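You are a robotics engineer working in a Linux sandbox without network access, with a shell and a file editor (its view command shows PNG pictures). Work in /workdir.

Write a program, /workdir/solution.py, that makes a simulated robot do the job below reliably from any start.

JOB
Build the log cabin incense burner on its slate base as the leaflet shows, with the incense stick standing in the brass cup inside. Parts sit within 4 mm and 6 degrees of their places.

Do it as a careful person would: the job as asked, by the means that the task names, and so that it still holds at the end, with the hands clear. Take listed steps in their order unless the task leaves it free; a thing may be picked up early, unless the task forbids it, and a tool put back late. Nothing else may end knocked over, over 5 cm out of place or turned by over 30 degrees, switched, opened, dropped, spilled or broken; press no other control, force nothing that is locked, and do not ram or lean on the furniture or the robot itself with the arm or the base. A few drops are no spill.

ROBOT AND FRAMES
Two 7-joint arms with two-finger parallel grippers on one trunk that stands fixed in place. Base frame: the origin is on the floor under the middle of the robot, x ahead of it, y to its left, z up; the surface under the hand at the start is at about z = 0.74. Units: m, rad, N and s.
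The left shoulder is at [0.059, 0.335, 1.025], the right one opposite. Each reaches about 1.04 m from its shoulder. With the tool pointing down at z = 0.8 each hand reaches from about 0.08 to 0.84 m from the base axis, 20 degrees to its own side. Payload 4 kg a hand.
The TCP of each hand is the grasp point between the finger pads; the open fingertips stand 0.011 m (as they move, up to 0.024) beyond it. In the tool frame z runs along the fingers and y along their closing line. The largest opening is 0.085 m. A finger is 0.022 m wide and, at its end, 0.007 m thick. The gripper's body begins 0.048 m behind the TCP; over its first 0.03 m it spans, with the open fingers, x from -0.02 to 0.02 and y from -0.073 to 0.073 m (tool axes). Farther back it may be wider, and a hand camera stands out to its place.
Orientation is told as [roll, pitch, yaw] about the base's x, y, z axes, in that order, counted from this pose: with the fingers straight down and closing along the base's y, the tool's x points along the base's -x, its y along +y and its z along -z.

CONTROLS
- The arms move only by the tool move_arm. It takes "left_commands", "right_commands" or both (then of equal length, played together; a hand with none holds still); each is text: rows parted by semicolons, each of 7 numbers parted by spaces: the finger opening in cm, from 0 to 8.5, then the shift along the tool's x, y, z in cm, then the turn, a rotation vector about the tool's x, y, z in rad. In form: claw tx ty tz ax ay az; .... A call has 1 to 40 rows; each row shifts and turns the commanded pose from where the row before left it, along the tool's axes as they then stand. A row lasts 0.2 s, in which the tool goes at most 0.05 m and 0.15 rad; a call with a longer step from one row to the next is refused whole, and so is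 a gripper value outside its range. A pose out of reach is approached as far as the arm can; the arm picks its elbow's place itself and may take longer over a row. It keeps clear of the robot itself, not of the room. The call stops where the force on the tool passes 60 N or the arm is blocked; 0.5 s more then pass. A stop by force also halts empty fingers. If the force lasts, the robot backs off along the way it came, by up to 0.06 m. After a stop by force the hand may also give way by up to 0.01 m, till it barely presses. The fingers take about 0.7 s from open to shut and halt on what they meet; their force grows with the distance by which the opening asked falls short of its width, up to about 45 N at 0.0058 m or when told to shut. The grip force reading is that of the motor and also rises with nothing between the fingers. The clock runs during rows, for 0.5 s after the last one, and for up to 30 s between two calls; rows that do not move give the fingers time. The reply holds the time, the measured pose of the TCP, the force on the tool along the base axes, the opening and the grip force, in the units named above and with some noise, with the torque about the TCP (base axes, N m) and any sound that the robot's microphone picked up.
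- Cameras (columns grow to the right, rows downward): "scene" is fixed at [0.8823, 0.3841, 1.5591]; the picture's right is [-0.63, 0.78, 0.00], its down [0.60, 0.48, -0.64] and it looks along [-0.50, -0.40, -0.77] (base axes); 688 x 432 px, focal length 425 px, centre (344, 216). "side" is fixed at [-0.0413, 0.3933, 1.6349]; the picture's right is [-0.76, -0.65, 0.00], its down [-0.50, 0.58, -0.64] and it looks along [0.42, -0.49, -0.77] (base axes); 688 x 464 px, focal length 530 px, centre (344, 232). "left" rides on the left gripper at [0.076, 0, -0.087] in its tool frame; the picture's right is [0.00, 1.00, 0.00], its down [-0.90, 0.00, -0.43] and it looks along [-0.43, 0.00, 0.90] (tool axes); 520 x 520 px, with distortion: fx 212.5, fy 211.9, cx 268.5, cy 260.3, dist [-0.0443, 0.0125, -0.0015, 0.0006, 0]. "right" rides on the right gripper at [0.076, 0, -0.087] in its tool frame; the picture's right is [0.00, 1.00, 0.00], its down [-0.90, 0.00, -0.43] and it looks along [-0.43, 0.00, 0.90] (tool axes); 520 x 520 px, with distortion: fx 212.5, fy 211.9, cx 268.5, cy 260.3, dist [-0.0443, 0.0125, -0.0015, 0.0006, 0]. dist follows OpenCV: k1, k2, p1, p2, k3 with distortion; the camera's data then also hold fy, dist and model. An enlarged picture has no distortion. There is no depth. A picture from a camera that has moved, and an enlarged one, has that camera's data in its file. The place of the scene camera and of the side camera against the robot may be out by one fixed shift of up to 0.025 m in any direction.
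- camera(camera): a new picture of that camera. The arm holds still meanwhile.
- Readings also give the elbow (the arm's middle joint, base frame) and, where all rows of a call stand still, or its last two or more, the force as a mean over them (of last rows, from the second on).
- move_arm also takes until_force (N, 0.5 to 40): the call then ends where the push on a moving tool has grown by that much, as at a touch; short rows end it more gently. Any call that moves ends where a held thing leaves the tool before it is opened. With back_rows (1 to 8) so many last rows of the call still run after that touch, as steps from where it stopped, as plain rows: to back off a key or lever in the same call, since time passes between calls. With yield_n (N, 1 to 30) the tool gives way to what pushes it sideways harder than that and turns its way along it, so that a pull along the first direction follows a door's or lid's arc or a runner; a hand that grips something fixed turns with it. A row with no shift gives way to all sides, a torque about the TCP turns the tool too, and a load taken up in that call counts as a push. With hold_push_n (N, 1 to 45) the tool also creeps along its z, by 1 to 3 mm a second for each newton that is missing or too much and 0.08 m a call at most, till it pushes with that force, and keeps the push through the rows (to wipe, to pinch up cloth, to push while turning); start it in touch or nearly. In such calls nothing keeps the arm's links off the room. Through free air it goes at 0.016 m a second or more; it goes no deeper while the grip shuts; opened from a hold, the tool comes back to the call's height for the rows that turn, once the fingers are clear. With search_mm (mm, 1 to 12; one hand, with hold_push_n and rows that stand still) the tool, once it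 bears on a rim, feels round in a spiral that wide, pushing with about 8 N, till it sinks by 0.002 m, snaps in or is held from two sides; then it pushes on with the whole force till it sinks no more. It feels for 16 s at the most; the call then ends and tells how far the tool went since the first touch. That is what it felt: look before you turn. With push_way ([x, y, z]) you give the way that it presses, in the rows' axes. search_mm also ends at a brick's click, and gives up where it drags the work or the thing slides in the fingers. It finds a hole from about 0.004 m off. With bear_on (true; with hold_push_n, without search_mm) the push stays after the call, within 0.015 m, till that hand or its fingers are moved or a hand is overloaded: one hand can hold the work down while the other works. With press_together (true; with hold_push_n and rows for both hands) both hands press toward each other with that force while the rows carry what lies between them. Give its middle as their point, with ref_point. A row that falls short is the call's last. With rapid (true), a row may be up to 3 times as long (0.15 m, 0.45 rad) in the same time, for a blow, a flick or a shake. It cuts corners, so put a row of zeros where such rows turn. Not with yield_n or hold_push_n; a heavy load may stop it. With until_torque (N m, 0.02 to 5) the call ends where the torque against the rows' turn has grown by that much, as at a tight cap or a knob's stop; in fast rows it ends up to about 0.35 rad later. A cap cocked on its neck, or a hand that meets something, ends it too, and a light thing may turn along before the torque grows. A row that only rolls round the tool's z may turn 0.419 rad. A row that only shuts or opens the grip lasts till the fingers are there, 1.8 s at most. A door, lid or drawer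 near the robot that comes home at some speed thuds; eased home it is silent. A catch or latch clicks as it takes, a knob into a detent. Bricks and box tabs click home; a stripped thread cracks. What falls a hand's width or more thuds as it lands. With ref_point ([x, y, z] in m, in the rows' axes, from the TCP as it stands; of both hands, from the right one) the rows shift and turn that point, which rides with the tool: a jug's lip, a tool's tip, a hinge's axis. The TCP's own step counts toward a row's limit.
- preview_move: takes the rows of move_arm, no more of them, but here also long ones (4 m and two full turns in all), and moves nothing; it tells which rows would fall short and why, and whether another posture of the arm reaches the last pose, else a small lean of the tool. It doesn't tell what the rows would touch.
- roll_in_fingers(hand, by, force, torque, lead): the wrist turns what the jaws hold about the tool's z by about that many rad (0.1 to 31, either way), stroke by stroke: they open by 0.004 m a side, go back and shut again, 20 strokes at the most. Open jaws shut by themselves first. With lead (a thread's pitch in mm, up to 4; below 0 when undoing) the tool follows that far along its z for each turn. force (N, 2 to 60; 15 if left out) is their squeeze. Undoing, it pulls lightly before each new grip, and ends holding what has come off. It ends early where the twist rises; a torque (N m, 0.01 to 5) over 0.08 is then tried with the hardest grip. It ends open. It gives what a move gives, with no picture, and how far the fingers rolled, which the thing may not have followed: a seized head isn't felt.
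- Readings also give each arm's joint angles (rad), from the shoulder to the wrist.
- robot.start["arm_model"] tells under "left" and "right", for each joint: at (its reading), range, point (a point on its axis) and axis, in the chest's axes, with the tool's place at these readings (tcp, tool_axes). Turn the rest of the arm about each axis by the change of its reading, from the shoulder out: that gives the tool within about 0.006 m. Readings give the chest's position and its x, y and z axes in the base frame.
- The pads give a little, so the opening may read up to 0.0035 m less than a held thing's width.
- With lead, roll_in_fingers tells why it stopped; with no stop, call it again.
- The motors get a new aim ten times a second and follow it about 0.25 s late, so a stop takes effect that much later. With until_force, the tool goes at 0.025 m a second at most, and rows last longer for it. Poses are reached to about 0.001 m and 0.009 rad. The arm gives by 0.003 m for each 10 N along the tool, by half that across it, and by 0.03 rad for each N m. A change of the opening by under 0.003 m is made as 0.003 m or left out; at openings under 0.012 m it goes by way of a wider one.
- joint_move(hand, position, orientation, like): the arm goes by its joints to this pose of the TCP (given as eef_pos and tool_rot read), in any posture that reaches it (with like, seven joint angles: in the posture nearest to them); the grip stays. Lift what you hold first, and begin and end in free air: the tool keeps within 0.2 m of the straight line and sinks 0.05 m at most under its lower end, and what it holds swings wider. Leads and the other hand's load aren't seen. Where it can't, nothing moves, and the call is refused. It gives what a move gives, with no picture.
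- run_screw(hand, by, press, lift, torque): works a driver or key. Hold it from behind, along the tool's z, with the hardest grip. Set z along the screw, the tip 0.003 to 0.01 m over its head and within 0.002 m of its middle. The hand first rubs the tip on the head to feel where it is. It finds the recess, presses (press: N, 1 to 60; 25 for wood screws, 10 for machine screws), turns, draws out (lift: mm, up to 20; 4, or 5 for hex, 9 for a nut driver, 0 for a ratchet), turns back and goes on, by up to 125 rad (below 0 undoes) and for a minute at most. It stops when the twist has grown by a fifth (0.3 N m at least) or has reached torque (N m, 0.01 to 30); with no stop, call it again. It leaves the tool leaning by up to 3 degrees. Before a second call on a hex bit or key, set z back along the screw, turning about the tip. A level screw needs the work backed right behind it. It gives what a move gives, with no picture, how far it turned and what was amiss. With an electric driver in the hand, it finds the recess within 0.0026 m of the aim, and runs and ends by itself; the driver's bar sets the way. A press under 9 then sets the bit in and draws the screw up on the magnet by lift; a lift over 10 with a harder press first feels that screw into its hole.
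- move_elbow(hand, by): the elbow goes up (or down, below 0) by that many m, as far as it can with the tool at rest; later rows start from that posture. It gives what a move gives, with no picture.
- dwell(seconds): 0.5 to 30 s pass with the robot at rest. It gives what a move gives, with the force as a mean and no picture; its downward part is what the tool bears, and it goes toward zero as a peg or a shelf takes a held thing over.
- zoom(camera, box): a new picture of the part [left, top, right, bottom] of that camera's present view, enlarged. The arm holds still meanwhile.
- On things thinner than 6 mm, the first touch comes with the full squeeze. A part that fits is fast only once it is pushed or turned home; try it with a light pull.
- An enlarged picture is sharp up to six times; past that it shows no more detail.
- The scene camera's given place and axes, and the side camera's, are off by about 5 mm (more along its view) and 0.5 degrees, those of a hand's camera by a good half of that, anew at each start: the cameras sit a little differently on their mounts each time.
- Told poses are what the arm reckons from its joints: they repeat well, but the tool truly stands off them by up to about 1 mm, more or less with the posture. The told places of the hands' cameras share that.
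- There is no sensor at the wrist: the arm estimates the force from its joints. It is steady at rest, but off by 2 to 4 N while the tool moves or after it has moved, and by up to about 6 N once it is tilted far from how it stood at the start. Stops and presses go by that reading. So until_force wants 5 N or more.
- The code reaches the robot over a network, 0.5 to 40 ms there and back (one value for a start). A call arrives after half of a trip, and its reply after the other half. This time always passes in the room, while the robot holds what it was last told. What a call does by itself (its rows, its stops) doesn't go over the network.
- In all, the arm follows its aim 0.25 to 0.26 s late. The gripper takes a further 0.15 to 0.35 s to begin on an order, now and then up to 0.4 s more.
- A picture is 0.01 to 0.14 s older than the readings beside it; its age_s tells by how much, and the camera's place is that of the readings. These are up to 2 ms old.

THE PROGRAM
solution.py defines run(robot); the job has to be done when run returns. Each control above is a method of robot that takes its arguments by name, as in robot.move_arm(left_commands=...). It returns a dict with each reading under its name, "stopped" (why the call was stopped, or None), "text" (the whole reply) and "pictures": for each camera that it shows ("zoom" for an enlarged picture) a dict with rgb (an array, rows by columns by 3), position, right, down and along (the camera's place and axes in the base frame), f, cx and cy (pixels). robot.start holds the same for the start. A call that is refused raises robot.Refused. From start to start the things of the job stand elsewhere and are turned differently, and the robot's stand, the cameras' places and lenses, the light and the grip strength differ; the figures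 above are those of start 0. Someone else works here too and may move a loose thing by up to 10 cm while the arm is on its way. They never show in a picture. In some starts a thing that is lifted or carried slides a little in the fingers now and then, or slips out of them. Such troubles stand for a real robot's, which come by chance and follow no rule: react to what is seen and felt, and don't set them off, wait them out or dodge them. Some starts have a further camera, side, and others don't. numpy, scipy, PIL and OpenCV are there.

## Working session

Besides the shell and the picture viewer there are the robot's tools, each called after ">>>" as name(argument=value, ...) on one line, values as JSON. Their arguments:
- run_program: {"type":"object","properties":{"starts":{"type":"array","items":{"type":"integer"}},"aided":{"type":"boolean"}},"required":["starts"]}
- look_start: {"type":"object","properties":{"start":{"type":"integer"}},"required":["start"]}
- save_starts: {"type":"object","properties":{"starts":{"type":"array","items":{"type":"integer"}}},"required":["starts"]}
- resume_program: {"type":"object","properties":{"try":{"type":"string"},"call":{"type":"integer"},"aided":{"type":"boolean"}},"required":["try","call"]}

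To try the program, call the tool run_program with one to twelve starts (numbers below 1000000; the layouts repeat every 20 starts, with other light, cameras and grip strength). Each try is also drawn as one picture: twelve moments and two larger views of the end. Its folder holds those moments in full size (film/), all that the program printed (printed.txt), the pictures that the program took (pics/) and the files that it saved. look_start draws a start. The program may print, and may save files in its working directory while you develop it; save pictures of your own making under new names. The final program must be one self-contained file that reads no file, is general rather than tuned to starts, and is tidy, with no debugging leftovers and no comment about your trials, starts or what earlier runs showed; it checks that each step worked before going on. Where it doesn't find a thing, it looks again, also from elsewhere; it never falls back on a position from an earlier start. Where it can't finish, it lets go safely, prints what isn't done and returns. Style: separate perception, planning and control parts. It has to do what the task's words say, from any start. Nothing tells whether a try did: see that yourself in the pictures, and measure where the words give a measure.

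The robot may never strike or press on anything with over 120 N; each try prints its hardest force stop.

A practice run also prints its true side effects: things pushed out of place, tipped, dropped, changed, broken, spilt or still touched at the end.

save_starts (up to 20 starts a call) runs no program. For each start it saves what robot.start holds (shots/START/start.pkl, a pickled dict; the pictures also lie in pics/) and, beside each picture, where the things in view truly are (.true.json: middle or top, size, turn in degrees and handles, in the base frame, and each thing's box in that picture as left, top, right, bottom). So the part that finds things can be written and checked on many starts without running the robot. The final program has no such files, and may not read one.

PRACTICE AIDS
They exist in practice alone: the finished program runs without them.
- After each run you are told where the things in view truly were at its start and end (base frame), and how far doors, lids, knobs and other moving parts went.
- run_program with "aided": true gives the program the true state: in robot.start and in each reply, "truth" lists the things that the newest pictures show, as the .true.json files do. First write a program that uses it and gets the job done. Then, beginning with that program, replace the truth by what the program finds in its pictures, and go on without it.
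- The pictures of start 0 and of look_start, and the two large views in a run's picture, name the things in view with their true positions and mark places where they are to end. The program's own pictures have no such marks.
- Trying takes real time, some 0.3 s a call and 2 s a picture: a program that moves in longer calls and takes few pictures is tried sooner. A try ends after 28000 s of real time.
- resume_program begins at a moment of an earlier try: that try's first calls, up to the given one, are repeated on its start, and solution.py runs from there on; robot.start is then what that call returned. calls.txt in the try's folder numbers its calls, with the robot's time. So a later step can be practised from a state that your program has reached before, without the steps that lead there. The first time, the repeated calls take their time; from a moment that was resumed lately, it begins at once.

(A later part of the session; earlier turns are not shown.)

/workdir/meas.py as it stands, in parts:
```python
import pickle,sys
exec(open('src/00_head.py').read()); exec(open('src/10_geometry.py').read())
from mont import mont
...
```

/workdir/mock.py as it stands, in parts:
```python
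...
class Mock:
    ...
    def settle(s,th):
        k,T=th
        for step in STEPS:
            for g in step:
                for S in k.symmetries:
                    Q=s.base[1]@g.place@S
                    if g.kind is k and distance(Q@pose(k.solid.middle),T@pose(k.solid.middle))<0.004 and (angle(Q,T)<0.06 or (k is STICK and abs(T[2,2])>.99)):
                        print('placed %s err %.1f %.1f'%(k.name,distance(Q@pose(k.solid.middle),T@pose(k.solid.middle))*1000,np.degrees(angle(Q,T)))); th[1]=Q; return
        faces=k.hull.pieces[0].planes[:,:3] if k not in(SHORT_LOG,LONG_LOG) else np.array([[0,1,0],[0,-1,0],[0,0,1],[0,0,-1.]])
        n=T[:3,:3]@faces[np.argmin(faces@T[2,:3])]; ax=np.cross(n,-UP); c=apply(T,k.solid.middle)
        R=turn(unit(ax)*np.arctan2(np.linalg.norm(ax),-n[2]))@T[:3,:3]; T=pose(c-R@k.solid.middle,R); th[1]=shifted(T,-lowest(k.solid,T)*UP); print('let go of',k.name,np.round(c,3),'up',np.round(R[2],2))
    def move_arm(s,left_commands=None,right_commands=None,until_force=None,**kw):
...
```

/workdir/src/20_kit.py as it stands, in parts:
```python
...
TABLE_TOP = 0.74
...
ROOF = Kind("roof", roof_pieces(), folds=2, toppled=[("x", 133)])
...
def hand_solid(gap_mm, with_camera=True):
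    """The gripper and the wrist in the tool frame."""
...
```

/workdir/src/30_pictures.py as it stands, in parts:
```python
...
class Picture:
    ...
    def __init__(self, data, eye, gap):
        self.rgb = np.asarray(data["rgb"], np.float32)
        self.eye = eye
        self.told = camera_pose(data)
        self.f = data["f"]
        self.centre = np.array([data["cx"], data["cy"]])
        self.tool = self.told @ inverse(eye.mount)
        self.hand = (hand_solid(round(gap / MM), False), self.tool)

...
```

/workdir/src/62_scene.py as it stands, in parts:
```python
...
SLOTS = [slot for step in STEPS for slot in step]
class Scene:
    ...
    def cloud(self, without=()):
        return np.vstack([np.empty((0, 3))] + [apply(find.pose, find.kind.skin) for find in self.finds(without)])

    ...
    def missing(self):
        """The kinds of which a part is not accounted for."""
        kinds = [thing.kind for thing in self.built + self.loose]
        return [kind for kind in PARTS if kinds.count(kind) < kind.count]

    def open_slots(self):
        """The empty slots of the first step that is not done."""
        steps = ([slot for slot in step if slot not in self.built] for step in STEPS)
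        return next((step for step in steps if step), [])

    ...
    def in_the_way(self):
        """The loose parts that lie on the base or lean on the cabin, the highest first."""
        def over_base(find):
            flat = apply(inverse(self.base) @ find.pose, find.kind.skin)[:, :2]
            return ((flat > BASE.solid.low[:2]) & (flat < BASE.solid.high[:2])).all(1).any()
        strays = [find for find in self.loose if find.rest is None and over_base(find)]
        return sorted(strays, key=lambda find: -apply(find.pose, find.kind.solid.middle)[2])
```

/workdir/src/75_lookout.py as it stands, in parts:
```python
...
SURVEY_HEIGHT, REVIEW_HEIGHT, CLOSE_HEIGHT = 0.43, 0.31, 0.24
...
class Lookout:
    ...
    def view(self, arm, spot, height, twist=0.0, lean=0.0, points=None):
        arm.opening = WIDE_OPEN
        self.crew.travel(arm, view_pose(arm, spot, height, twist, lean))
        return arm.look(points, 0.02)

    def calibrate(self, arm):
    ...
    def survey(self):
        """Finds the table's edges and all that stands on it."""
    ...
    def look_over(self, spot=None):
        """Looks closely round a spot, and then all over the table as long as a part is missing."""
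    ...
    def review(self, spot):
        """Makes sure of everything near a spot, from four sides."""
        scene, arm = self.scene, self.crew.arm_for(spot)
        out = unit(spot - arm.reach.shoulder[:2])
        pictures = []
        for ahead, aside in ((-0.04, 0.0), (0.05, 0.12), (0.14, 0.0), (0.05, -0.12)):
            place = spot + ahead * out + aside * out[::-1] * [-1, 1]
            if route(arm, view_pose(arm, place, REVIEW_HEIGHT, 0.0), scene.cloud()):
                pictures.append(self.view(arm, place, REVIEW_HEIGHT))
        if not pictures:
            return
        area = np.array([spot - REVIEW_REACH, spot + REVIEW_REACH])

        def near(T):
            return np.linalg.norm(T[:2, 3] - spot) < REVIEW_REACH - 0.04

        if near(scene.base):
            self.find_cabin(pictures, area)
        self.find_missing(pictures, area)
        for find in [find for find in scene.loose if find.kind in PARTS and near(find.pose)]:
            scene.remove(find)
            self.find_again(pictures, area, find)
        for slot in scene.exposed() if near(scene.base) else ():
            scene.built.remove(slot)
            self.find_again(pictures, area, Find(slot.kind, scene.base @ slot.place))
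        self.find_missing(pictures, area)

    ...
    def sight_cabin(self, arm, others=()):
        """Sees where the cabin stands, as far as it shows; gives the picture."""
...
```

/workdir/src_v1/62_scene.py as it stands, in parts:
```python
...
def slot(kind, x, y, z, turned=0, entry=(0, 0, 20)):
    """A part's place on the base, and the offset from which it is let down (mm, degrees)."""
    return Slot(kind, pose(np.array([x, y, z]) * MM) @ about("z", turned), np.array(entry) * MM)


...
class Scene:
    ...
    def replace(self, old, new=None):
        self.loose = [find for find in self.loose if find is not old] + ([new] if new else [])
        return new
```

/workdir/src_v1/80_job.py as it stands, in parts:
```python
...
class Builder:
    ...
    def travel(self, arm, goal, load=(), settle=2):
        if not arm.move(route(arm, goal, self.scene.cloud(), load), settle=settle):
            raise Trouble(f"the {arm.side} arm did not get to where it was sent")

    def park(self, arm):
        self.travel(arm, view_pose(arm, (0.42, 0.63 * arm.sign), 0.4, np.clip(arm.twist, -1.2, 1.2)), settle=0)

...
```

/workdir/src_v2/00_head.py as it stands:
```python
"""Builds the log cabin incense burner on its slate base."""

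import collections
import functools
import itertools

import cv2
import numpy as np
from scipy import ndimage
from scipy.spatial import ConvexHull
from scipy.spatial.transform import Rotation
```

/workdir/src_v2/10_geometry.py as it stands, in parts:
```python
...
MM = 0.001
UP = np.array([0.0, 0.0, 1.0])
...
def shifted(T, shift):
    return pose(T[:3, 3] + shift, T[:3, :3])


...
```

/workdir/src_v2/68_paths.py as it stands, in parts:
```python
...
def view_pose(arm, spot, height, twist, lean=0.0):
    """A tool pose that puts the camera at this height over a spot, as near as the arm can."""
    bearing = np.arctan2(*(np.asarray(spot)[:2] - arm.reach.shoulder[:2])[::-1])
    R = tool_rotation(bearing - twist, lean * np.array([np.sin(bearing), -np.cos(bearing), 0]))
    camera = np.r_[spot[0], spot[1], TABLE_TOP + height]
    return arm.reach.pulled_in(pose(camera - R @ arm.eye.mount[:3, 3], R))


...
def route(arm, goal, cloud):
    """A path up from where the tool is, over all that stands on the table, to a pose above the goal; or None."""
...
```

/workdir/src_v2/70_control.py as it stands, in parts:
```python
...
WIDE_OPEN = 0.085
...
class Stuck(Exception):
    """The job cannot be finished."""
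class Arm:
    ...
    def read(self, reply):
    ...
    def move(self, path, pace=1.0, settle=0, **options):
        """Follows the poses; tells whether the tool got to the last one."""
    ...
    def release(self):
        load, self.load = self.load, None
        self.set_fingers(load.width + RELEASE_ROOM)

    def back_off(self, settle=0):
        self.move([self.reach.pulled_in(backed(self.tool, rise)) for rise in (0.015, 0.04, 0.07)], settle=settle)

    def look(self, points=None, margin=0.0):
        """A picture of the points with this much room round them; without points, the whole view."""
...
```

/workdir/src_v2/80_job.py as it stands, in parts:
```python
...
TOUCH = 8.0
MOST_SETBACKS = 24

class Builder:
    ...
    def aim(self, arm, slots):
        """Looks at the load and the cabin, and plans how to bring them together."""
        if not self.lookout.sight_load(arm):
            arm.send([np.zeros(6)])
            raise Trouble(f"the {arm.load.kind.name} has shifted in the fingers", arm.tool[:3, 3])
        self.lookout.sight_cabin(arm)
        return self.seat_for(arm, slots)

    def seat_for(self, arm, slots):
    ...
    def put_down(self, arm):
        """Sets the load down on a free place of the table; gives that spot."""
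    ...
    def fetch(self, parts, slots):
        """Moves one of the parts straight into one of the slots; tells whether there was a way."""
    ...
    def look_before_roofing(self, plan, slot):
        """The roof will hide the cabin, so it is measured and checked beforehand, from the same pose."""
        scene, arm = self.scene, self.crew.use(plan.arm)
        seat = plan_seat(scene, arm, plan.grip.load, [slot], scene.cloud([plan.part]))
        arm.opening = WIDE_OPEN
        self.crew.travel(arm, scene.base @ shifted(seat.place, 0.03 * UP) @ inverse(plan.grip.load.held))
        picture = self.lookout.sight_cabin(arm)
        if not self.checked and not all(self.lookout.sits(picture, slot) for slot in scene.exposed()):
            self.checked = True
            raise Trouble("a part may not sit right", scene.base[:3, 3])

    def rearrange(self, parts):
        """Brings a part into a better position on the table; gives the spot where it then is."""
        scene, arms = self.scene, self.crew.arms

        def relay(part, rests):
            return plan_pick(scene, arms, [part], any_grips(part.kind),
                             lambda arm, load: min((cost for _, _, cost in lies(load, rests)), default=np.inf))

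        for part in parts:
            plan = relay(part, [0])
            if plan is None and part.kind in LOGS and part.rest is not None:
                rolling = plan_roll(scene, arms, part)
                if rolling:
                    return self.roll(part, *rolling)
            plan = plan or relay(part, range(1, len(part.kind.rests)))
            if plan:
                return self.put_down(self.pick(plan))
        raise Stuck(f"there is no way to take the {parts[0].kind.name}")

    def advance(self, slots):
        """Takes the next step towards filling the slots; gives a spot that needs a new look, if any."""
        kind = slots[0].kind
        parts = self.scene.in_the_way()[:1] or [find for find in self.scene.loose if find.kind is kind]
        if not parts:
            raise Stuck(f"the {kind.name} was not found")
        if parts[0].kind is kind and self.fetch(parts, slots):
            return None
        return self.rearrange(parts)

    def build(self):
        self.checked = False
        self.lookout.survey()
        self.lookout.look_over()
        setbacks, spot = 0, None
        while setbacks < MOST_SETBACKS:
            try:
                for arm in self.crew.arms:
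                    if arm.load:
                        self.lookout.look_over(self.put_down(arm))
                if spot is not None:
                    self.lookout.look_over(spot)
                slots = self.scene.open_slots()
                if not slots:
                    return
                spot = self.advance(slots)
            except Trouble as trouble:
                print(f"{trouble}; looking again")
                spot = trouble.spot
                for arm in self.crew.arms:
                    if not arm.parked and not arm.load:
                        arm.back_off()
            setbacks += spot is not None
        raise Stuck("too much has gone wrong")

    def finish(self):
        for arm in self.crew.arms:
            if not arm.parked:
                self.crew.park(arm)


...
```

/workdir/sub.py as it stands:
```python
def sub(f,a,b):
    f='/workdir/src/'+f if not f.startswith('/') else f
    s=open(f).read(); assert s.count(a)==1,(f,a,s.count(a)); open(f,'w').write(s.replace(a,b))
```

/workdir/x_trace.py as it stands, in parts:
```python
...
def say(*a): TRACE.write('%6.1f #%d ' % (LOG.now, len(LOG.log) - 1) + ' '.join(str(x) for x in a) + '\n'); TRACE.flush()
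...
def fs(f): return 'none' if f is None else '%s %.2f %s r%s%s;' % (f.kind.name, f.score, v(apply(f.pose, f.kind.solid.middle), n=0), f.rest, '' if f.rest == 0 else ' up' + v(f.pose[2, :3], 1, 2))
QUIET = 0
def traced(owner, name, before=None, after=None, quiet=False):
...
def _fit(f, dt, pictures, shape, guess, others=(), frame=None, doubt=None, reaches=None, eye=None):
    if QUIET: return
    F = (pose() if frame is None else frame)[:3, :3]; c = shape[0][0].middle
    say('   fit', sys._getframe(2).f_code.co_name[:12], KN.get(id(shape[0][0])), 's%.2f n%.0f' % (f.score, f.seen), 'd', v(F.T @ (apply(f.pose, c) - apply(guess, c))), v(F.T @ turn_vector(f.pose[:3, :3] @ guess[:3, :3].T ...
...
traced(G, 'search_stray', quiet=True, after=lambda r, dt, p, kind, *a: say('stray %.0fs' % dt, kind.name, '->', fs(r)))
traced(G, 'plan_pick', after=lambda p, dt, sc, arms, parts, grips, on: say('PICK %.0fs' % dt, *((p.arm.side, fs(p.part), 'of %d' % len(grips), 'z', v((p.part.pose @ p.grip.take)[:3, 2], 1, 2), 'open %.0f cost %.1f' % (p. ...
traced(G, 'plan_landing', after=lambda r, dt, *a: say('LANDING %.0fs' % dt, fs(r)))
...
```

View /workdir/m1.png

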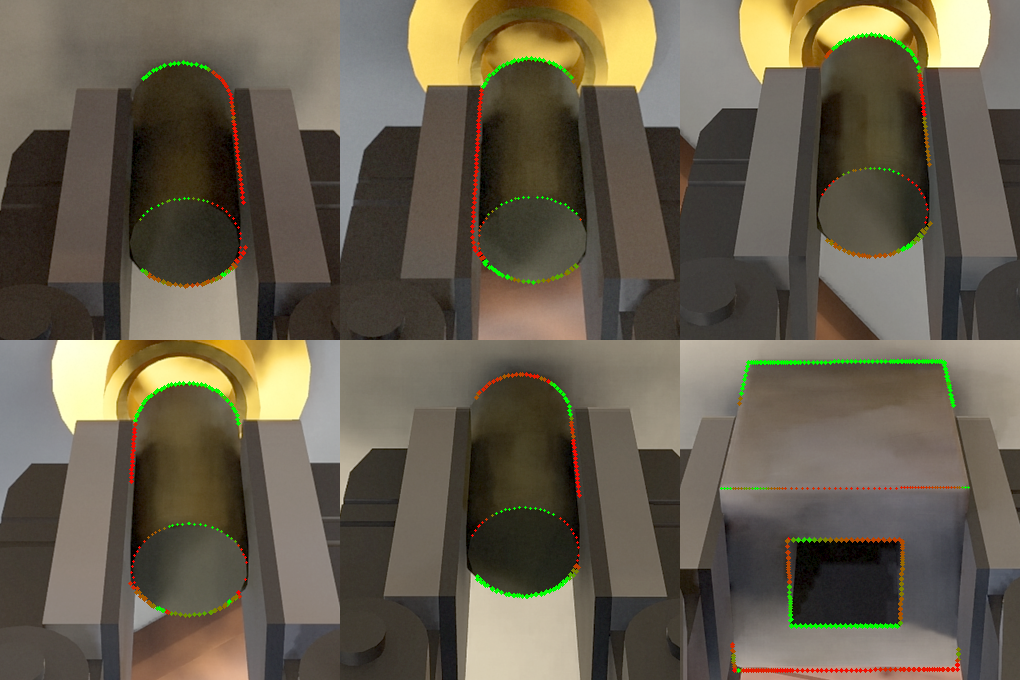

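```bash
cd /workdir && python3 - <<'EOF'
from sub import sub
sub('30_pictures.py','hand_solid(round(gap / MM), False)','hand_solid(round(gap / MM) - 2, False)')
sub('75_lookout.py','''        arm.opening = WIDE_OPEN
        self.crew.travel(arm, view_pose(arm, spot, height, twist, lean))
        return arm.look(points, 0.02)
''','''        """A picture from over a spot, or from as near to there as the hand gets."""
        arm.opening = WIDE_OPEN
        try:
            self.crew.travel(arm, view_pose(arm, spot, height, twist, lean))
        except Trouble:
            arm.back_off(settle=2)
        return arm.look(points, 0.02)
''')
sub('75_lookout.py','''        pictures = []
        for ahead, aside in ((-0.04, 0.0), (0.05, 0.12), (0.14, 0.0), (0.05, -0.12)):
            place = spot + ahead * out + aside * out[::-1] * [-1, 1]
            if route(arm, view_pose(arm, place, REVIEW_HEIGHT, 0.0), scene.cloud()):
                pictures.append(self.view(arm, place, REVIEW_HEIGHT))
        if not pictures:
            return
''','''        pictures = [self.view(arm, spot + ahead * out + aside * out[::-1] * [-1, 1], REVIEW_HEIGHT)
                    for ahead, aside in ((-0.04, 0.0), (0.05, 0.12), (0.14, 0.0), (0.05, -0.12))]
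''')
s=open('src/80_job.py').read()
a=s.index('        picture = self.lookout.sight_cabin(arm)\n        if not self.checked'); b=s.index('    def rearrange')
s=s[:a]+'''        self.lookout.sight_cabin(arm)

'''+s[b:]
s=s.replace('so it is measured and checked beforehand, from the same pose','so that is measured beforehand, from the same pose')
a=s.index('    def advance')
s=s[:a]+'''    def advance(self, slots):
        """Takes the next step towards filling the slots; gives a spot that needs a new look, if any."""
        scene, kind = self.scene, slots[0].kind
        parts = scene.in_the_way()[:1] or [find for find in scene.loose if find.kind is kind]
        if not parts:
            raise Stuck(f"the {kind.name} was not found")
        if parts[0].kind is not kind or not self.fetch(parts, slots):
            return self.rearrange(parts)
        last_chance = all(slot.kind is ROOF for slot in scene.open_slots())
        return scene.base[:2, 3] if last_chance else None

    def take_stock(self, spot):
        """Frees the hands and looks at what may have changed round a spot."""
        for arm in self.crew.arms:
            if arm.load:
                self.lookout.look_over(self.put_down(arm))
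            elif not arm.parked:
                arm.back_off()
        self.lookout.look_over(spot)

    def build(self):
        self.lookout.survey()
        spot = None
        for _ in range(len(SLOTS) + MOST_SETBACKS):
            try:
                if spot is not None or self.scene.missing():
                    self.take_stock(spot)
                slots = self.scene.open_slots()
                if not slots:
                    return
                spot = self.advance(slots)
            except Trouble as trouble:
                print(f"{trouble}; looking again")
                spot = trouble.spot
        raise Stuck("too much has gone wrong")

    def finish(self):
        """Sets down what is still held, and takes the hands clear."""
        for arm in self.crew.arms:
            with contextlib.suppress(Trouble, Stuck):
                if arm.load:
                    self.put_down(arm)
            with contextlib.suppress(Trouble):
                if arm.load:
                    arm.move([shifted(arm.tool, (TABLE_TOP - arm.tool[2, 3]) * UP)], until_force=6.0)
                    arm.release()
                    arm.back_off()
            with contextlib.suppress(Trouble):
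                if not arm.parked:
                    self.crew.park(arm)


def run(robot):
    builder = Builder(robot)
    try:
        builder.build()
    except (Stuck, Trouble) as reason:
        print(f"stopped: {reason}")
    builder.finish()
    left = [slot.kind.name for slot in SLOTS if slot not in builder.scene.built]
    print(f"not done: {', '.join(left)}" if left else "the cabin is built")
'''
s=s.replace('MOST_SETBACKS = 24','MOST_SETBACKS = 22')
open('src/80_job.py','w').write(s)
sub('00_head.py','import functools','import contextlib\nimport functools')
s=open('x_trace.py').read()
s=s.replace("traced(G, 'plan_pick'","traced(G, 'explain', quiet=True, after=lambda r, dt, *a: QUIET or say('   explain', fs(r)))\nMOST_SETBACKS = 9\ntraced(G, 'plan_pick'")
s=s.replace("    if QUIET: return\n","    if QUIET or 'step' in sys._getframe(2).f_locals and f.score < 0.8 or reaches == (2,): return\n")
open('x_trace.py','w').write(s)
EOF
./build.sh x_trace.py; sed -i 's/th\[1\]=shifted(T,-lowest(k.solid,T)\*UP)/q=apply(inverse(s.base[1]),c); th[1]=shifted(T,(0.016*(abs(q[0])<.115 and -.112<q[1]<.085)-lowest(k.solid,T))*UP)/' mock.py; export OMP_NUM_THREADS=1 OPENBLAS_NUM_THREADS=1; timeout 560 python3 mock.py 0 "many(drop(1,4,(90,0,0),(10,0,0)),slide(4,12,(.006,0,.004,0,.12,0)),drop(5,6,(0,0,30),(0,-40,0)))" | tr '\n' ';' | cut -c1-1500; grep -v "  fit \|  move \|  grasp\|explain" mockrun/trace.txt | cut -c1-170 | sed -n '5,30p'
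```

```text
1968 solution.py
let go of incense stick [ 0.331 -0.001  0.867] up [ 0.16  0.99 -0.  ];the incense stick slipped out of the fingers; looking again;let go of incense stick [0.386 0.03  0.753] up [-0.  0. -1.];placed incense stick err 0.4 179.9;placed short log err 1.3 1.7;let go of short log [ 0.396 -0.116  0.864] up [-0.  0.  1.];the short log slipped out of the fingers; looking again;placed short log err 1.2 0.9;placed long log err 1.1 0.3;placed long log err 1.0 0.3;placed short log err 1.2 0.7;stopped: the short log was not found;not done: short log, long log, long log, doorway, gable, gable, roof, chimney;END t=684 real=356 cpu=361 calls=630;
  49.6 #30 PICK 0s left incense stick 0.90 [321 -1 755] r0; of 240 z [-0.00 -0.00 -1.00] open 28 cost 0.6
  56.9 #38 TROUBLE the incense stick slipped out of the fingers [321 -1 889] 1.1s after grasp []
  58.0 #39 REVIEW [321 -1]
  64.8 #47 stray 2s incense stick -> incense stick 0.92 [331 -1 747] r1 up[0.00 1.00 0.00];
  64.8 #47 reviewed 4s built 0 missing [] incense stick 0.92 [331 -1 747] r1 up[0.00 1.00 0.00]; TRUE
  64.8 #47 PICK 0s none 240
  64.8 #47 PICK 0s right incense stick 0.92 [331 -1 747] r1 up[0.00 1.00 0.00]; of 23040 z [0.44 -0.47 -0.77] open 28 cost 5.0
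  77.1 #55 LANDING 0s incense stick 1.00 [386 30 755] r0;
  85.5 #62 REVIEW [386 30]
  94.7 #70 reviewed 3s built 0 missing [] TRUE
  94.7 #70 PICK 0s right incense stick 0.88 [386 30 755] r0; of 240 z [-0.00 -0.00 -1.00] open 28 cost 0.5
 106.8 #87 PICK 0s right short log 0.97 [468 -514 752] r0; of 168 z [0.00 -0.00 -1.00] open 40 cost 0.6
 121.1 #104 PICK 0s left short log 0.97 [319 -121 753] r0; of 168 z [0.00 -0.00 -1.00] open 40 cost 1.2
 132.9 #113 TROUBLE the short log slipped out of the fingers [396 -76 880] 1.5s after grasp []
 134.0 #114 REVIEW [396 -76]
 146.3 #123 stray 3s short log -> short log 0.00 [396 -116 752] r0;
 146.3 #123 stray 3s short log -> short log 0.00 [396 -116 752] r0;
 146.3 #123 reviewed 9s built 2 missing ['short log'] TRUE
 146.3 #123 REVIEW [380 0]
 153.3 #131 stray 3s short log -> short log 0.00 [396 -116 753] r0;
 153.3 #131 stray 3s short log -> short log 0.00 [396 -116 753] r0;
 153.3 #131 reviewed 9s built 2 missing ['short log'] TRUE
 153.3 #131 REVIEW [380 -260]
 160.7 #139 stray 3s short log -> short log 0.00 [396 -116 752] r0;
 160.7 #139 stray 3s short log -> short log 0.00 [396 -116 752] r0;
 160.7 #139 reviewed 9s built 2 missing ['short log'] TRUE
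```

>>> run_program(starts=[13,14,15,16,17,18,19,1], aided=true)

```text
start 13: the program ran to its end; ended at 358 s after 292 calls; force stops 0; side effects: none; picture: runs/012_start13/film.png
truly, at the start (base frame, m): slate base middle [0.472, 0.05, 0.754], turned -90.0 degrees; incense stick middle [0.334, -0.262, 0.755], turned 75.0 degrees; short notched log middle [0.318, 0.038, 0.753], turned 104.0 degrees; long notched log middle [0.278, 0.344, 0.753], turned -76.0 degrees; short notched log middle [0.315, -0.212, 0.753], turned 3.0 degrees; long notched log middle [0.353, 0.324, 0.753], turned -94.0 degrees; short notched log middle [0.551, -0.132, 0.753], turned -153.0 degrees; long notched log middle [0.404, 0.334, 0.753], turned -92.0 degrees; short notched log middle [0.414, -0.403, 0.753], turned -34.0 degrees; long notched log middle [0.658, 0.358, 0.753], turned 67.0 degrees; cabin gable middle [0.506, 0.422, 0.772], turned 77.0 degrees; cabin gable middle [0.628, 0.06, 0.772], turned 91.0 degrees; cabin doorway middle [0.565, 0.274, 0.768], turned -74.0 degrees; cabin roof middle [0.624, -0.335, 0.786], turned 112.0 degrees; stone chimney middle [0.297, 0.182, 0.757], turned 42.0 degrees; log cabin leaflet middle [0.79, 0.027, 0.873], turned -86.0 degrees
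truly, at the end (base frame, m): slate base middle [0.472, 0.05, 0.754], turned -90.0 degrees; incense stick middle [0.486, 0.05, 0.774], turned 154.0 degrees; short notched log middle [0.486, -0.02, 0.795], turned 0.0 degrees; long notched log middle [0.537, 0.05, 0.808], turned -90.0 degrees; short notched log middle [0.486, 0.12, 0.769], turned 0.0 degrees; long notched log middle [0.436, 0.05, 0.808], turned -90.0 degrees; short notched log middle [0.486, -0.02, 0.769], turned -180.0 degrees; long notched log middle [0.436, 0.05, 0.782], turned -90.0 degrees; short notched log middle [0.486, 0.12, 0.795], turned 0.0 degrees; long notched log middle [0.536, 0.05, 0.782], turned 90.0 degrees; cabin gable middle [0.486, -0.02, 0.84], turned 0.0 degrees; cabin gable middle [0.486, 0.12, 0.84], turned 0.0 degrees; cabin doorway middle [0.406, 0.05, 0.784], turned -90.0 degrees; cabin roof middle [0.486, 0.051, 0.861], turned 90.0 degrees; stone chimney middle [0.486, 0.051, 0.91], turned 0.0 degrees
the cabin is built
END t=358 real=807 cpu=33 calls=292

start 14: the program ran to its end; ended at 404 s after 315 calls; force stops 0; side effects: none; picture: runs/012_start14/film.png
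truly, at the start (base frame, m): slate base middle [0.524, 0.038, 0.754], turned -89.0 degrees; incense stick middle [0.691, 0.092, 0.755], turned 12.0 degrees; short notched log middle [0.601, -0.391, 0.753], turned 90.0 degrees; long notched log middle [0.342, 0.254, 0.753], turned -84.0 degrees; short notched log middle [0.456, -0.209, 0.753], turned 8.0 degrees; long notched log middle [0.601, 0.435, 0.753], turned 87.0 degrees; short notched log middle [0.384, -0.409, 0.753], turned -111.0 degrees; long notched log middle [0.415, 0.318, 0.753], turned -95.0 degrees; short notched log middle [0.496, -0.124, 0.753], turned -167.0 degrees; long notched log middle [0.517, 0.387, 0.753], turned 106.0 degrees; cabin gable middle [0.705, 0.277, 0.772], turned 80.0 degrees; cabin gable middle [0.648, 0.315, 0.772], turned -90.0 degrees; cabin doorway middle [0.356, -0.085, 0.768], turned 81.0 degrees; cabin roof middle [0.725, -0.284, 0.786], turned -93.0 degrees; stone chimney middle [0.328, 0.028, 0.757], turned -17.0 degrees
truly, at the end (base frame, m): slate base middle [0.524, 0.038, 0.754], turned -89.0 degrees; incense stick middle [0.538, 0.038, 0.774], turned 2.0 degrees; short notched log middle [0.538, 0.108, 0.795], turned -179.0 degrees; long notched log middle [0.488, 0.038, 0.808], turned -89.0 degrees; short notched log middle [0.537, 0.109, 0.769], turned 0.0 degrees; long notched log middle [0.588, 0.039, 0.782], turned 91.0 degrees; short notched log middle [0.539, -0.031, 0.795], turned -179.0 degrees; long notched log middle [0.588, 0.039, 0.808], turned -90.0 degrees; short notched log middle [0.539, -0.031, 0.769], turned -180.0 degrees; long notched log middle [0.488, 0.038, 0.782], turned 91.0 degrees; cabin gable middle [0.539, -0.032, 0.84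], turned 0.0 degrees; cabin gable middle [0.538, 0.109, 0.84], turned -180.0 degrees; cabin doorway middle [0.458, 0.038, 0.784], turned -90.0 degrees; cabin roof middle [0.538, 0.038, 0.861], turned -89.0 degrees; stone chimney middle [0.539, 0.039, 0.91], turned 1.0 degrees
the roof slipped out of the fingers; looking again
the cabin is built
END t=404 real=858 cpu=36 calls=315

start 15: the program ran to its end; ended at 416 s after 323 calls; force stops 0; side effects: none; picture: runs/012_start15/film.png
truly, at the start (base frame, m): slate base middle [0.53, -0.046, 0.754], turned 179.0 degrees; incense stick middle [0.31, -0.037, 0.755], turned 82.0 degrees; short notched log middle [0.524, -0.239, 0.753], turned -166.0 degrees; long notched log middle [0.28, 0.23, 0.753], turned -90.0 degrees; short notched log middle [0.337, -0.324, 0.753], turned 1.0 degrees; long notched log middle [0.229, 0.229, 0.753], turned 90.0 degrees; short notched log middle [0.316, -0.368, 0.753], turned 0.0 degrees; long notched log middle [0.402, 0.183, 0.753], turned -94.0 degrees; short notched log middle [0.445, -0.491, 0.753], turned 67.0 degrees; long notched log middle [0.345, 0.256, 0.753], turned 93.0 degrees; cabin gable middle [0.465, 0.214, 0.772], turned 84.0 degrees; cabin gable middle [0.611, 0.267, 0.772], turned 39.0 degrees; cabin doorway middle [0.29, -0.186, 0.768], turned -35.0 degrees; cabin roof middle [0.648, -0.382, 0.786], turned -1.0 degrees; stone chimney middle [0.341, -0.121, 0.757], turned 126.0 degrees; log cabin leaflet middle [0.78, -0.056, 0.873], turned -85.0 degrees
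truly, at the end (base frame, m): slate base middle [0.53, -0.046, 0.754], turned 179.0 degrees; incense stick middle [0.53, -0.059, 0.774], turned 122.0 degrees; short notched log middle [0.46, -0.057, 0.769], turned -92.0 degrees; long notched log middle [0.529, -0.109, 0.782], turned 178.0 degrees; short notched log middle [0.46, -0.057, 0.795], turned 89.0 degrees; long notched log middle [0.532, -0.009, 0.782], turned -2.0 degrees; short notched log middle [0.6, -0.061, 0.795], turned 89.0 degrees; long notched log middle [0.532, -0.009, 0.808], turned 179.0 degrees; short notched log middle [0.6, -0.061, 0.769], turned 89.0 degrees; long notched log middle [0.53, -0.109, 0.808], turned -1.0 degrees; cabin gable middle [0.46, -0.058, 0.84], turned 89.0 degrees; cabin gable middle [0.601, -0.061, 0.84], turned 88.0 degrees; cabin doorway middle [0.532, 0.021, 0.784], turned 179.0 degrees; cabin roof middle [0.532, -0.059, 0.861], turned -1.0 degrees; stone chimney middle [0.533, -0.059, 0.91], turned 179.0 degrees
the short log slipped out of the fingers; looking again
the short log is not where it was; looking again
the cabin is built
END t=416 real=882 cpu=39 calls=323

start 16: the program ran to its end; ended at 445 s after 330 calls; force stops 0; side effects: none; picture: runs/012_start16/film.png
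truly, at the start (base frame, m): slate base middle [0.622, 0.061, 0.754], turned -15.0 degrees; incense stick middle [0.441, 0.03, 0.755], turned 81.0 degrees; short notched log middle [0.472, -0.129, 0.753], turned 1.0 degrees; long notched log middle [0.423, 0.239, 0.753], turned -103.0 degrees; short notched log middle [0.477, -0.244, 0.753], turned 13.0 degrees; long notched log middle [0.502, 0.324, 0.753], turned -85.0 degrees; short notched log middle [0.446, -0.306, 0.753], turned -178.0 degrees; long notched log middle [0.559, 0.308, 0.753], turned -89.0 degrees; short notched log middle [0.515, -0.426, 0.753], turned -24.0 degrees; long notched log middle [0.652, 0.388, 0.753], turned 82.0 degrees; cabin gable middle [0.712, 0.313, 0.772], turned -93.0 degrees; cabin gable middle [0.822, 0.407, 0.772], turned -19.0 degrees; cabin doorway middle [0.424, -0.074, 0.768], turned -160.0 degrees; cabin roof middle [0.688, -0.211, 0.786], turned -81.0 degrees; stone chimney middle [0.417, 0.096, 0.757], turned -34.0 degrees
truly, at the end (base frame, m): slate base middle [0.622, 0.061, 0.754], turned -15.0 degrees; incense stick middle [0.626, 0.074, 0.774], turned 156.0 degrees; short notched log middle [0.558, 0.091, 0.769], turned 75.0 degrees; long notched log middle [0.639, 0.122, 0.808], turned 165.0 degrees; short notched log middle [0.694, 0.056, 0.769], turned -105.0 degrees; long notched log middle [0.613, 0.025, 0.808], turned 165.0 degrees; short notched log middle [0.694, 0.056, 0.795], turned 75.0 degrees; long notched log middle [0.639, 0.122, 0.782], turned -15.0 degrees; short notched log middle [0.558, 0.092, 0.795], turned 75.0 degrees; long notched log middle [0.613, 0.025, 0.782], turned -15.0 degrees; cabin gable middle [0.558, 0.092, 0.84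], turned -105.0 degrees; cabin gable middle [0.694, 0.056, 0.84], turned -105.0 degrees; cabin doorway middle [0.605, -0.004, 0.784], turned -15.0 degrees; cabin roof middle [0.627, 0.074, 0.861], turned 165.0 degrees; stone chimney middle [0.627, 0.074, 0.91], turned 75.0 degrees
the doorway cannot be put in as it is held; looking again
stopped: there is no way to take the doorway
not done: doorway
END t=445 real=920 cpu=40 calls=330

start 17: the program ran to its end; ended at 361 s after 292 calls; force stops 0; side effects: none; picture: runs/012_start17/film.png
truly, at the start (base frame, m): slate base middle [0.524, -0.015, 0.754], turned 152.0 degrees; incense stick middle [0.3, -0.021, 0.755], turned -75.0 degrees; short notched log middle [0.376, -0.208, 0.753], turned 0.0 degrees; long notched log middle [0.306, 0.217, 0.753], turned -90.0 degrees; short notched log middle [0.373, -0.263, 0.753], turned 169.0 degrees; long notched log middle [0.385, 0.302, 0.753], turned -79.0 degrees; short notched log middle [0.496, -0.345, 0.753], turned 82.0 degrees; long notched log middle [0.457, 0.399, 0.753], turned 84.0 degrees; short notched log middle [0.391, -0.392, 0.753], turned -95.0 degrees; long notched log middle [0.518, 0.351, 0.753], turned 93.0 degrees; cabin gable middle [0.604, 0.222, 0.772], turned -68.0 degrees; cabin gable middle [0.763, 0.343, 0.772], turned 16.0 degrees; cabin doorway middle [0.316, -0.097, 0.768], turned -60.0 degrees; cabin roof middle [0.701, -0.37, 0.786], turned -166.0 degrees; stone chimney middle [0.489, 0.203, 0.757], turned -48.0 degrees; log cabin leaflet middle [0.801, 0.053, 0.873], turned -89.0 degrees
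truly, at the end (base frame, m): slate base middle [0.524, -0.015, 0.754], turned 152.0 degrees; incense stick middle [0.518, -0.028, 0.774], turned -39.0 degrees; short notched log middle [0.58, -0.061, 0.769], turned 62.0 degrees; long notched log middle [0.496, -0.072, 0.808], turned 152.0 degrees; short notched log middle [0.457, 0.005, 0.769], turned -118.0 degrees; long notched log middle [0.542, 0.016, 0.808], turned -28.0 degrees; short notched log middle [0.581, -0.061, 0.795], turned 62.0 degrees; long notched log middle [0.542, 0.016, 0.782], turned -28.0 degrees; short notched log middle [0.457, 0.006, 0.795], turned -118.0 degrees; long notched log middle [0.496, -0.072, 0.782], turned -28.0 degrees; cabin gable middle [0.457, 0.005, 0.84], turned -118.0 degrees; cabin gable middle [0.581, -0.06, 0.84], turned -118.0 degrees; cabin doorway middle [0.556, 0.044, 0.784], turned 152.0 degrees; cabin roof middle [0.52, -0.028, 0.861], turned 152.0 degrees; stone chimney middle [0.521, -0.028, 0.91], turned -28.0 degrees
the cabin is built
END t=361 real=821 cpu=30 calls=292

start 18: the program ran to its end; ended at 455 s after 362 calls; force stops 0; side effects: none; picture: runs/012_start18/film.png
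truly, at the start (base frame, m): slate base middle [0.471, 0.0, 0.754], turned -90.0 degrees; incense stick middle [0.602, -0.133, 0.755], turned 133.0 degrees; short notched log middle [0.264, -0.133, 0.753], turned 79.0 degrees; long notched log middle [0.282, 0.286, 0.753], turned 95.0 degrees; short notched log middle [0.346, -0.253, 0.753], turned 178.0 degrees; long notched log middle [0.342, 0.3, 0.753], turned -83.0 degrees; short notched log middle [0.467, -0.189, 0.753], turned 14.0 degrees; long notched log middle [0.404, 0.228, 0.753], turned -93.0 degrees; short notched log middle [0.358, -0.415, 0.753], turned -133.0 degrees; long notched log middle [0.498, 0.232, 0.753], turned -76.0 degrees; cabin gable middle [0.596, 0.209, 0.772], turned 106.0 degrees; cabin gable middle [0.718, 0.243, 0.772], turned 62.0 degrees; cabin doorway middle [0.284, 0.056, 0.768], turned -40.0 degrees; cabin roof middle [0.553, -0.428, 0.786], turned 99.0 degrees; stone chimney middle [0.271, -0.019, 0.757], turned -11.0 degrees; log cabin leaflet middle [0.782, -0.077, 0.873], turned -85.0 degrees
truly, at the end (base frame, m): slate base middle [0.472, 0.0, 0.754], turned -90.0 degrees; incense stick middle [0.485, -0.001, 0.774], turned 167.0 degrees; short notched log middle [0.486, 0.069, 0.769], turned 180.0 degrees; long notched log middle [0.435, -0.001, 0.808], turned 90.0 degrees; short notched log middle [0.486, -0.07, 0.795], turned -180.0 degrees; long notched log middle [0.536, 0.0, 0.808], turned -90.0 degrees; short notched log middle [0.485, -0.07, 0.769], turned 0.0 degrees; long notched log middle [0.436, 0.0, 0.782], turned -90.0 degrees; short notched log middle [0.486, 0.07, 0.795], turned 0.0 degrees; long notched log middle [0.535, -0.001, 0.782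], turned -90.0 degrees; cabin gable middle [0.485, 0.07, 0.84], turned 0.0 degrees; cabin gable middle [0.485, -0.071, 0.84], turned 0.0 degrees; cabin doorway middle [0.405, 0.0, 0.784], turned -90.0 degrees; cabin roof middle [0.485, 0.0, 0.861], turned -90.0 degrees; stone chimney middle [0.486, 0.0, 0.91], turned 0.0 degrees
the short log does not go into its place; looking again
the short log slipped out of the fingers; looking again
the cabin is built
END t=455 real=939 cpu=41 calls=362

start 19: the program ran to its end; ended at 404 s after 307 calls; force stops 0; side effects: none; picture: runs/012_start19/film.png
truly, at the start (base frame, m): slate base middle [0.605, -0.035, 0.754], turned -92.0 degrees; incense stick middle [0.447, -0.074, 0.755], turned 63.0 degrees; short notched log middle [0.417, -0.194, 0.753], turned -1.0 degrees; long notched log middle [0.372, 0.297, 0.753], turned -94.0 degrees; short notched log middle [0.435, -0.26, 0.753], turned -9.0 degrees; long notched log middle [0.444, 0.334, 0.753], turned -100.0 degrees; short notched log middle [0.479, -0.336, 0.753], turned 16.0 degrees; long notched log middle [0.523, 0.281, 0.753], turned -91.0 degrees; short notched log middle [0.543, -0.504, 0.753], turned -142.0 degrees; long notched log middle [0.566, 0.28, 0.753], turned -90.0 degrees; cabin gable middle [0.744, 0.184, 0.772], turned 66.0 degrees; cabin gable middle [0.683, 0.336, 0.772], turned 4.0 degrees; cabin doorway middle [0.428, 0.136, 0.768], turned -33.0 degrees; cabin roof middle [0.692, -0.288, 0.786], turned -89.0 degrees; stone chimney middle [0.447, 0.068, 0.757], turned 31.0 degrees
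truly, at the end (base frame, m): slate base middle [0.605, -0.035, 0.754], turned -92.0 degrees; incense stick middle [0.619, -0.035, 0.774], turned 52.0 degrees; short notched log middle [0.622, 0.034, 0.795], turned 177.0 degrees; long notched log middle [0.67, -0.038, 0.782], turned 87.0 degrees; short notched log middle [0.616, -0.106, 0.795], turned -3.0 degrees; long notched log middle [0.569, -0.033, 0.782], turned -92.0 degrees; short notched log middle [0.622, 0.035, 0.769], turned -3.0 degrees; long notched log middle [0.669, -0.038, 0.808], turned 87.0 degrees; short notched log middle [0.617, -0.105, 0.769], turned 177.0 degrees; long notched log middle [0.569, -0.033, 0.808], turned -93.0 degrees; cabin gable middle [0.616, -0.106, 0.84], turned -3.0 degrees; cabin gable middle [0.622, 0.034, 0.84], turned -3.0 degrees; cabin doorway middle [0.539, -0.032, 0.784], turned -93.0 degrees; cabin roof middle [0.619, -0.037, 0.861], turned -93.0 degrees; stone chimney middle [0.619, -0.037, 0.91], turned -3.0 degrees
the incense stick is not where it was; looking again
the cabin is built
END t=404 real=891 cpu=32 calls=307

start 1: the program ran to its end; ended at 357 s after 292 calls; force stops 0; side effects: none; picture: runs/012_start1/film.png
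truly, at the start (base frame, m): slate base middle [0.594, 0.006, 0.754], turned -170.0 degrees; incense stick middle [0.675, -0.229, 0.755], turned -107.0 degrees; short notched log middle [0.511, -0.192, 0.753], turned -5.0 degrees; long notched log middle [0.426, 0.318, 0.753], turned -101.0 degrees; short notched log middle [0.39, -0.229, 0.753], turned 94.0 degrees; long notched log middle [0.492, 0.28, 0.753], turned -90.0 degrees; short notched log middle [0.53, -0.297, 0.753], turned 44.0 degrees; long notched log middle [0.55, 0.388, 0.753], turned -82.0 degrees; short notched log middle [0.497, -0.505, 0.753], turned 170.0 degrees; long notched log middle [0.63, 0.272, 0.753], turned -91.0 degrees; cabin gable middle [0.698, 0.235, 0.772], turned -97.0 degrees; cabin gable middle [0.82, 0.309, 0.772], turned -35.0 degrees; cabin doorway middle [0.56, 0.173, 0.768], turned -67.0 degrees; cabin roof middle [0.732, -0.381, 0.786], turned -107.0 degrees; stone chimney middle [0.418, -0.013, 0.757], turned -110.0 degrees
truly, at the end (base frame, m): slate base middle [0.594, 0.006, 0.754], turned -170.0 degrees; incense stick middle [0.597, -0.007, 0.774], turned -69.0 degrees; short notched log middle [0.528, -0.02, 0.795], turned -80.0 degrees; long notched log middle [0.605, -0.058, 0.808], turned -170.0 degrees; short notched log middle [0.666, 0.004, 0.795], turned 100.0 degrees; long notched log middle [0.605, -0.057, 0.782], turned -170.0 degrees; short notched log middle [0.528, -0.019, 0.769], turned 100.0 degrees; long notched log middle [0.588, 0.042, 0.782], turned 10.0 degrees; short notched log middle [0.665, 0.005, 0.769], turned -80.0 degrees; long notched log middle [0.588, 0.041, 0.808], turned 9.0 degrees; cabin gable middle [0.528, -0.02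, 0.84], turned -80.0 degrees; cabin gable middle [0.666, 0.004, 0.84], turned -80.0 degrees; cabin doorway middle [0.583, 0.071, 0.784], turned -170.0 degrees; cabin roof middle [0.598, -0.008, 0.861], turned -170.0 degrees; stone chimney middle [0.598, -0.008, 0.91], turned -81.0 degrees
the cabin is built
END t=357 real=806 cpu=30 calls=292
```

```bash
cd /workdir; f=runs/012_start16/trace.txt; n=$(grep -n TROUBLE $f | head -1 | cut -d: -f1); sed -n "$((n-14)),\$p" $f | grep -v "fit fit_with_ret\|fit fitted" | cut -c1-190 | head -70
```

```text
 251.6 #190   move left True  left [-0.5 0.4 0.2] 0.2deg F [1.3 2.0 -1.1] gap 52.5 sq 0
 253.5 #191   grasp #10 gap 38.0 sq 25
 253.5 #192    fit sight_load doorway s0.98 n186 d [-1.6 -1.2 -1.1] [0.3 -0.7 0.3]
 253.5 #192    fit sight_load doorway s0.98 n185 d [-1.4 -1.1 -1.5] [0.3 -0.8 0.3]
 259.0 #194    fit sight_load doorway s0.96 n187 d [0.1 -0.0 0.0] [-0.0 0.2 0.1]
 259.0 #194    fit sight_load doorway s0.96 n185 d [0.1 -0.1 -0.1] [-0.0 0.1 0.2]
 259.0 #195    fit sight_cabin slate base s0.92 n282 d [0.1 -0.9 -0.7] [-0.1 -0.1 0.0]
 260.9 #197    fit sight_load doorway s0.93 n37 d [-0.1 0.0 0.9] [-0.0 1.3 0.0]
 260.9 #197    fit sight_load doorway s0.93 n37 d [-1.8 0.0 2.9] [-0.0 1.1 0.0]
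 260.9 #198    fit sight_cabin slate base s0.85 n133 d [-0.0 0.3 0.1] [0.0 -0.0 -0.0]
 260.9 #198 TROUBLE the doorway cannot be put in as it is held [606 -3 822] 7.4s after grasp []
 260.9 #198 LANDING 0s doorway 1.00 [448 -60 768] r0;
 263.6 #200    fit sight_load doorway s0.97 n172 d [-0.3 -0.0 -0.6] [0.1 -1.4 -0.0]
 263.6 #200    fit sight_load doorway s0.98 n172 d [-0.2 0.0 -0.7] [0.1 -1.4 -0.0]
 265.9 #202   move left True  left [0.4 0.6 -0.8] 0.3deg F [2.8 3.1 0.4] gap 38.0 sq 25
 268.2 #204 REVIEW [448 -60]
 283.7 #213    explain chimney 0.92 [417 96 757] r0;
 283.7 #213    explain doorway 0.82 [449 -60 769] r0;
 283.7 #213 reviewed 0s built 9 missing [] TRUE
 283.7 #213 REVIEW [606 -3]
 291.3 #221    explain chimney 0.93 [416 96 757] r0;
 291.3 #221    explain doorway 0.77 [449 -60 768] r0;
 291.3 #221    explain incense stick 0.60 [625 73 774] rNone up[-0.00 -0.00 1.00];
 291.3 #221    explain long log 0.88 [612 25 809] rNone up[-0.00 -0.00 1.00];
 291.3 #221    explain long log 0.94 [638 121 808] rNone up[-0.00 -0.00 1.00];
 291.3 #221 reviewed 1s built 9 missing [] TRUE
 291.3 #221 PICK 0s right doorway 0.77 [449 -60 768] r0; of 12 z [-0.00 -0.00 -1.00] open 52 cost 2.3
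 298.0 #226   move right True  left [0.1 -0.5 -0.1] 0.3deg F [1.4 -0.1 1.1] gap 52.5 sq 0
 300.0 #227   grasp #11 gap 38.0 sq 24
 300.0 #228    fit sight_load doorway s0.99 n203 d [0.5 -0.6 -0.8] [0.3 -0.5 -0.1]
 300.0 #228    fit sight_load doorway s0.98 n205 d [0.6 -0.6 -0.9] [0.3 -0.6 -0.1]
 302.5 #230    fit sight_load doorway s0.96 n207 d [0.2 -0.0 -0.4] [0.0 -0.2 0.1]
 302.5 #230    fit sight_load doorway s0.97 n203 d [0.2 -0.1 -0.5] [0.0 -0.3 0.1]
 302.5 #231    fit sight_cabin slate base s0.89 n275 d [0.2 0.0 0.3] [-0.0 0.0 -0.0]
 304.3 #233    fit sight_load doorway s0.93 n38 d [-0.1 -0.0 0.7] [0.0 0.9 -0.2]
 304.3 #233    fit sight_load doorway s0.93 n37 d [-1.1 -0.0 1.8] [0.0 0.7 -0.2]
 304.3 #234    fit sight_cabin slate base s0.83 n141 d [-0.2 0.0 0.0] [0.0 -0.0 0.0]
 305.9 #235   move right True  left [1.0 -0.1 -0.2] 0.5deg F [0.4 -0.9 1.2] gap 38.0 sq 25
 308.6 #238    fit sight_cabin slate base s0.92 n258 d [-0.0 0.3 0.1] [0.0 -0.0 -0.0]
 308.6 #238    explain doorway 0.91 [604 -5 785] rNone up[-0.00 -0.00 1.00];
 308.6 #238 PICK 0s left gable 0.96 [712 310 771] r0; of 84 z [0.00 0.00 -1.00] open 40 cost 0.7
 321.4 #244   move left True  left [0.4 0.4 -0.0] 0.2deg F [0.9 0.9 -1.3] gap 40.0 sq 0
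 323.4 #245   grasp #12 gap 26.0 sq 25
 323.4 #246    fit sight_load gable s0.96 n165 d [0.9 -1.1 0.6] [-0.1 -0.5 0.1]
 323.4 #246    fit sight_load gable s0.97 n165 d [0.9 -1.1 0.8] [-0.1 -0.6 0.1]
 326.4 #248    fit sight_load gable s0.92 n101 d [0.1 -0.1 0.3] [-0.1 -0.2 0.1]
 326.4 #248    fit sight_load gable s0.92 n101 d [0.1 -0.1 0.3] [-0.1 -0.2 0.1]
 326.4 #249    fit sight_cabin slate base s0.94 n189 d [-0.1 -0.9 -1.1] [-0.0 -0.1 -0.2]
 328.1 #251    fit sight_load gable s0.90 n99 d [0.0 -0.0 0.0] [-0.0 -0.0 -0.0]
 328.1 #251    fit sight_load gable s0.90 n99 d [0.0 -0.0 0.0] [-0.0 -0.0 -0.0]
 328.1 #252    fit sight_cabin slate base s0.93 n173 d [0.1 0.2 -0.3] [-0.1 -0.0 -0.1]
 330.1 #253   move left True  left [1.2 0.3 0.4] 0.3deg F [0.6 0.4 -1.6] gap 26.0 sq 25
 332.7 #256    fit sight_cabin slate base s0.87 n218 d [0.1 -0.6 0.2] [0.0 0.0 0.1]
 332.7 #256    explain gable 0.88 [558 91 839] rNone up[-0.00 0.00 1.00];
 332.7 #256 PICK 0s left gable 0.89 [822 404 771] r0; of 84 z [0.20 -0.07 -0.98] open 40 cost 2.9
 340.4 #261   move left True  left [0.1 -0.9 1.5] 0.1deg F [1.7 0.9 -2.1] gap 40.0 sq 0
 342.3 #262   grasp #13 gap 26.0 sq 25
 342.3 #263    fit sight_load gable s0.97 n109 d [-0.8 -1.2 -0.1] [0.1 -0.5 0.1]
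 342.3 #263    fit sight_load gable s0.97 n108 d [-0.8 -1.1 -0.1] [0.1 -0.6 0.1]
 346.2 #265    fit sight_load gable s0.94 n88 d [0.0 -0.0 0.0] [-0.2 -0.2 0.1]
 346.2 #265    fit sight_load gable s0.94 n88 d [0.0 -0.0 -0.0] [-0.2 -0.2 0.1]
 346.2 #266    fit sight_cabin slate base s0.79 n158 d [0.9 -0.7 -0.7] [-0.0 0.0 0.0]
 347.9 #268    fit sight_load gable s0.92 n84 d [0.0 -0.0 -0.0] [-0.0 -0.0 -0.0]
 347.9 #268    fit sight_load gable s0.92 n84 d [0.0 -0.0 -0.1] [-0.0 -0.0 -0.0]
 347.9 #269    fit sight_cabin slate base s0.85 n161 d [-0.0 0.0 -0.1] [0.0 -0.0 -0.0]
 349.8 #270   move left True  left [-0.1 -1.0 -0.4] 0.6deg F [1.5 1.6 -1.9] gap 26.0 sq 25
 352.5 #273    fit sight_cabin slate base s0.82 n187 d [0.2 -0.0 0.2] [-0.0 0.0 0.0]
 352.5 #273    explain gable 0.89 [694 53 838] rNone up[-0.00 0.00 1.00];
 353.9 #274 REVIEW [626 71]
 363.9 #282    explain chimney 0.89 [417 96 757] r0;
```

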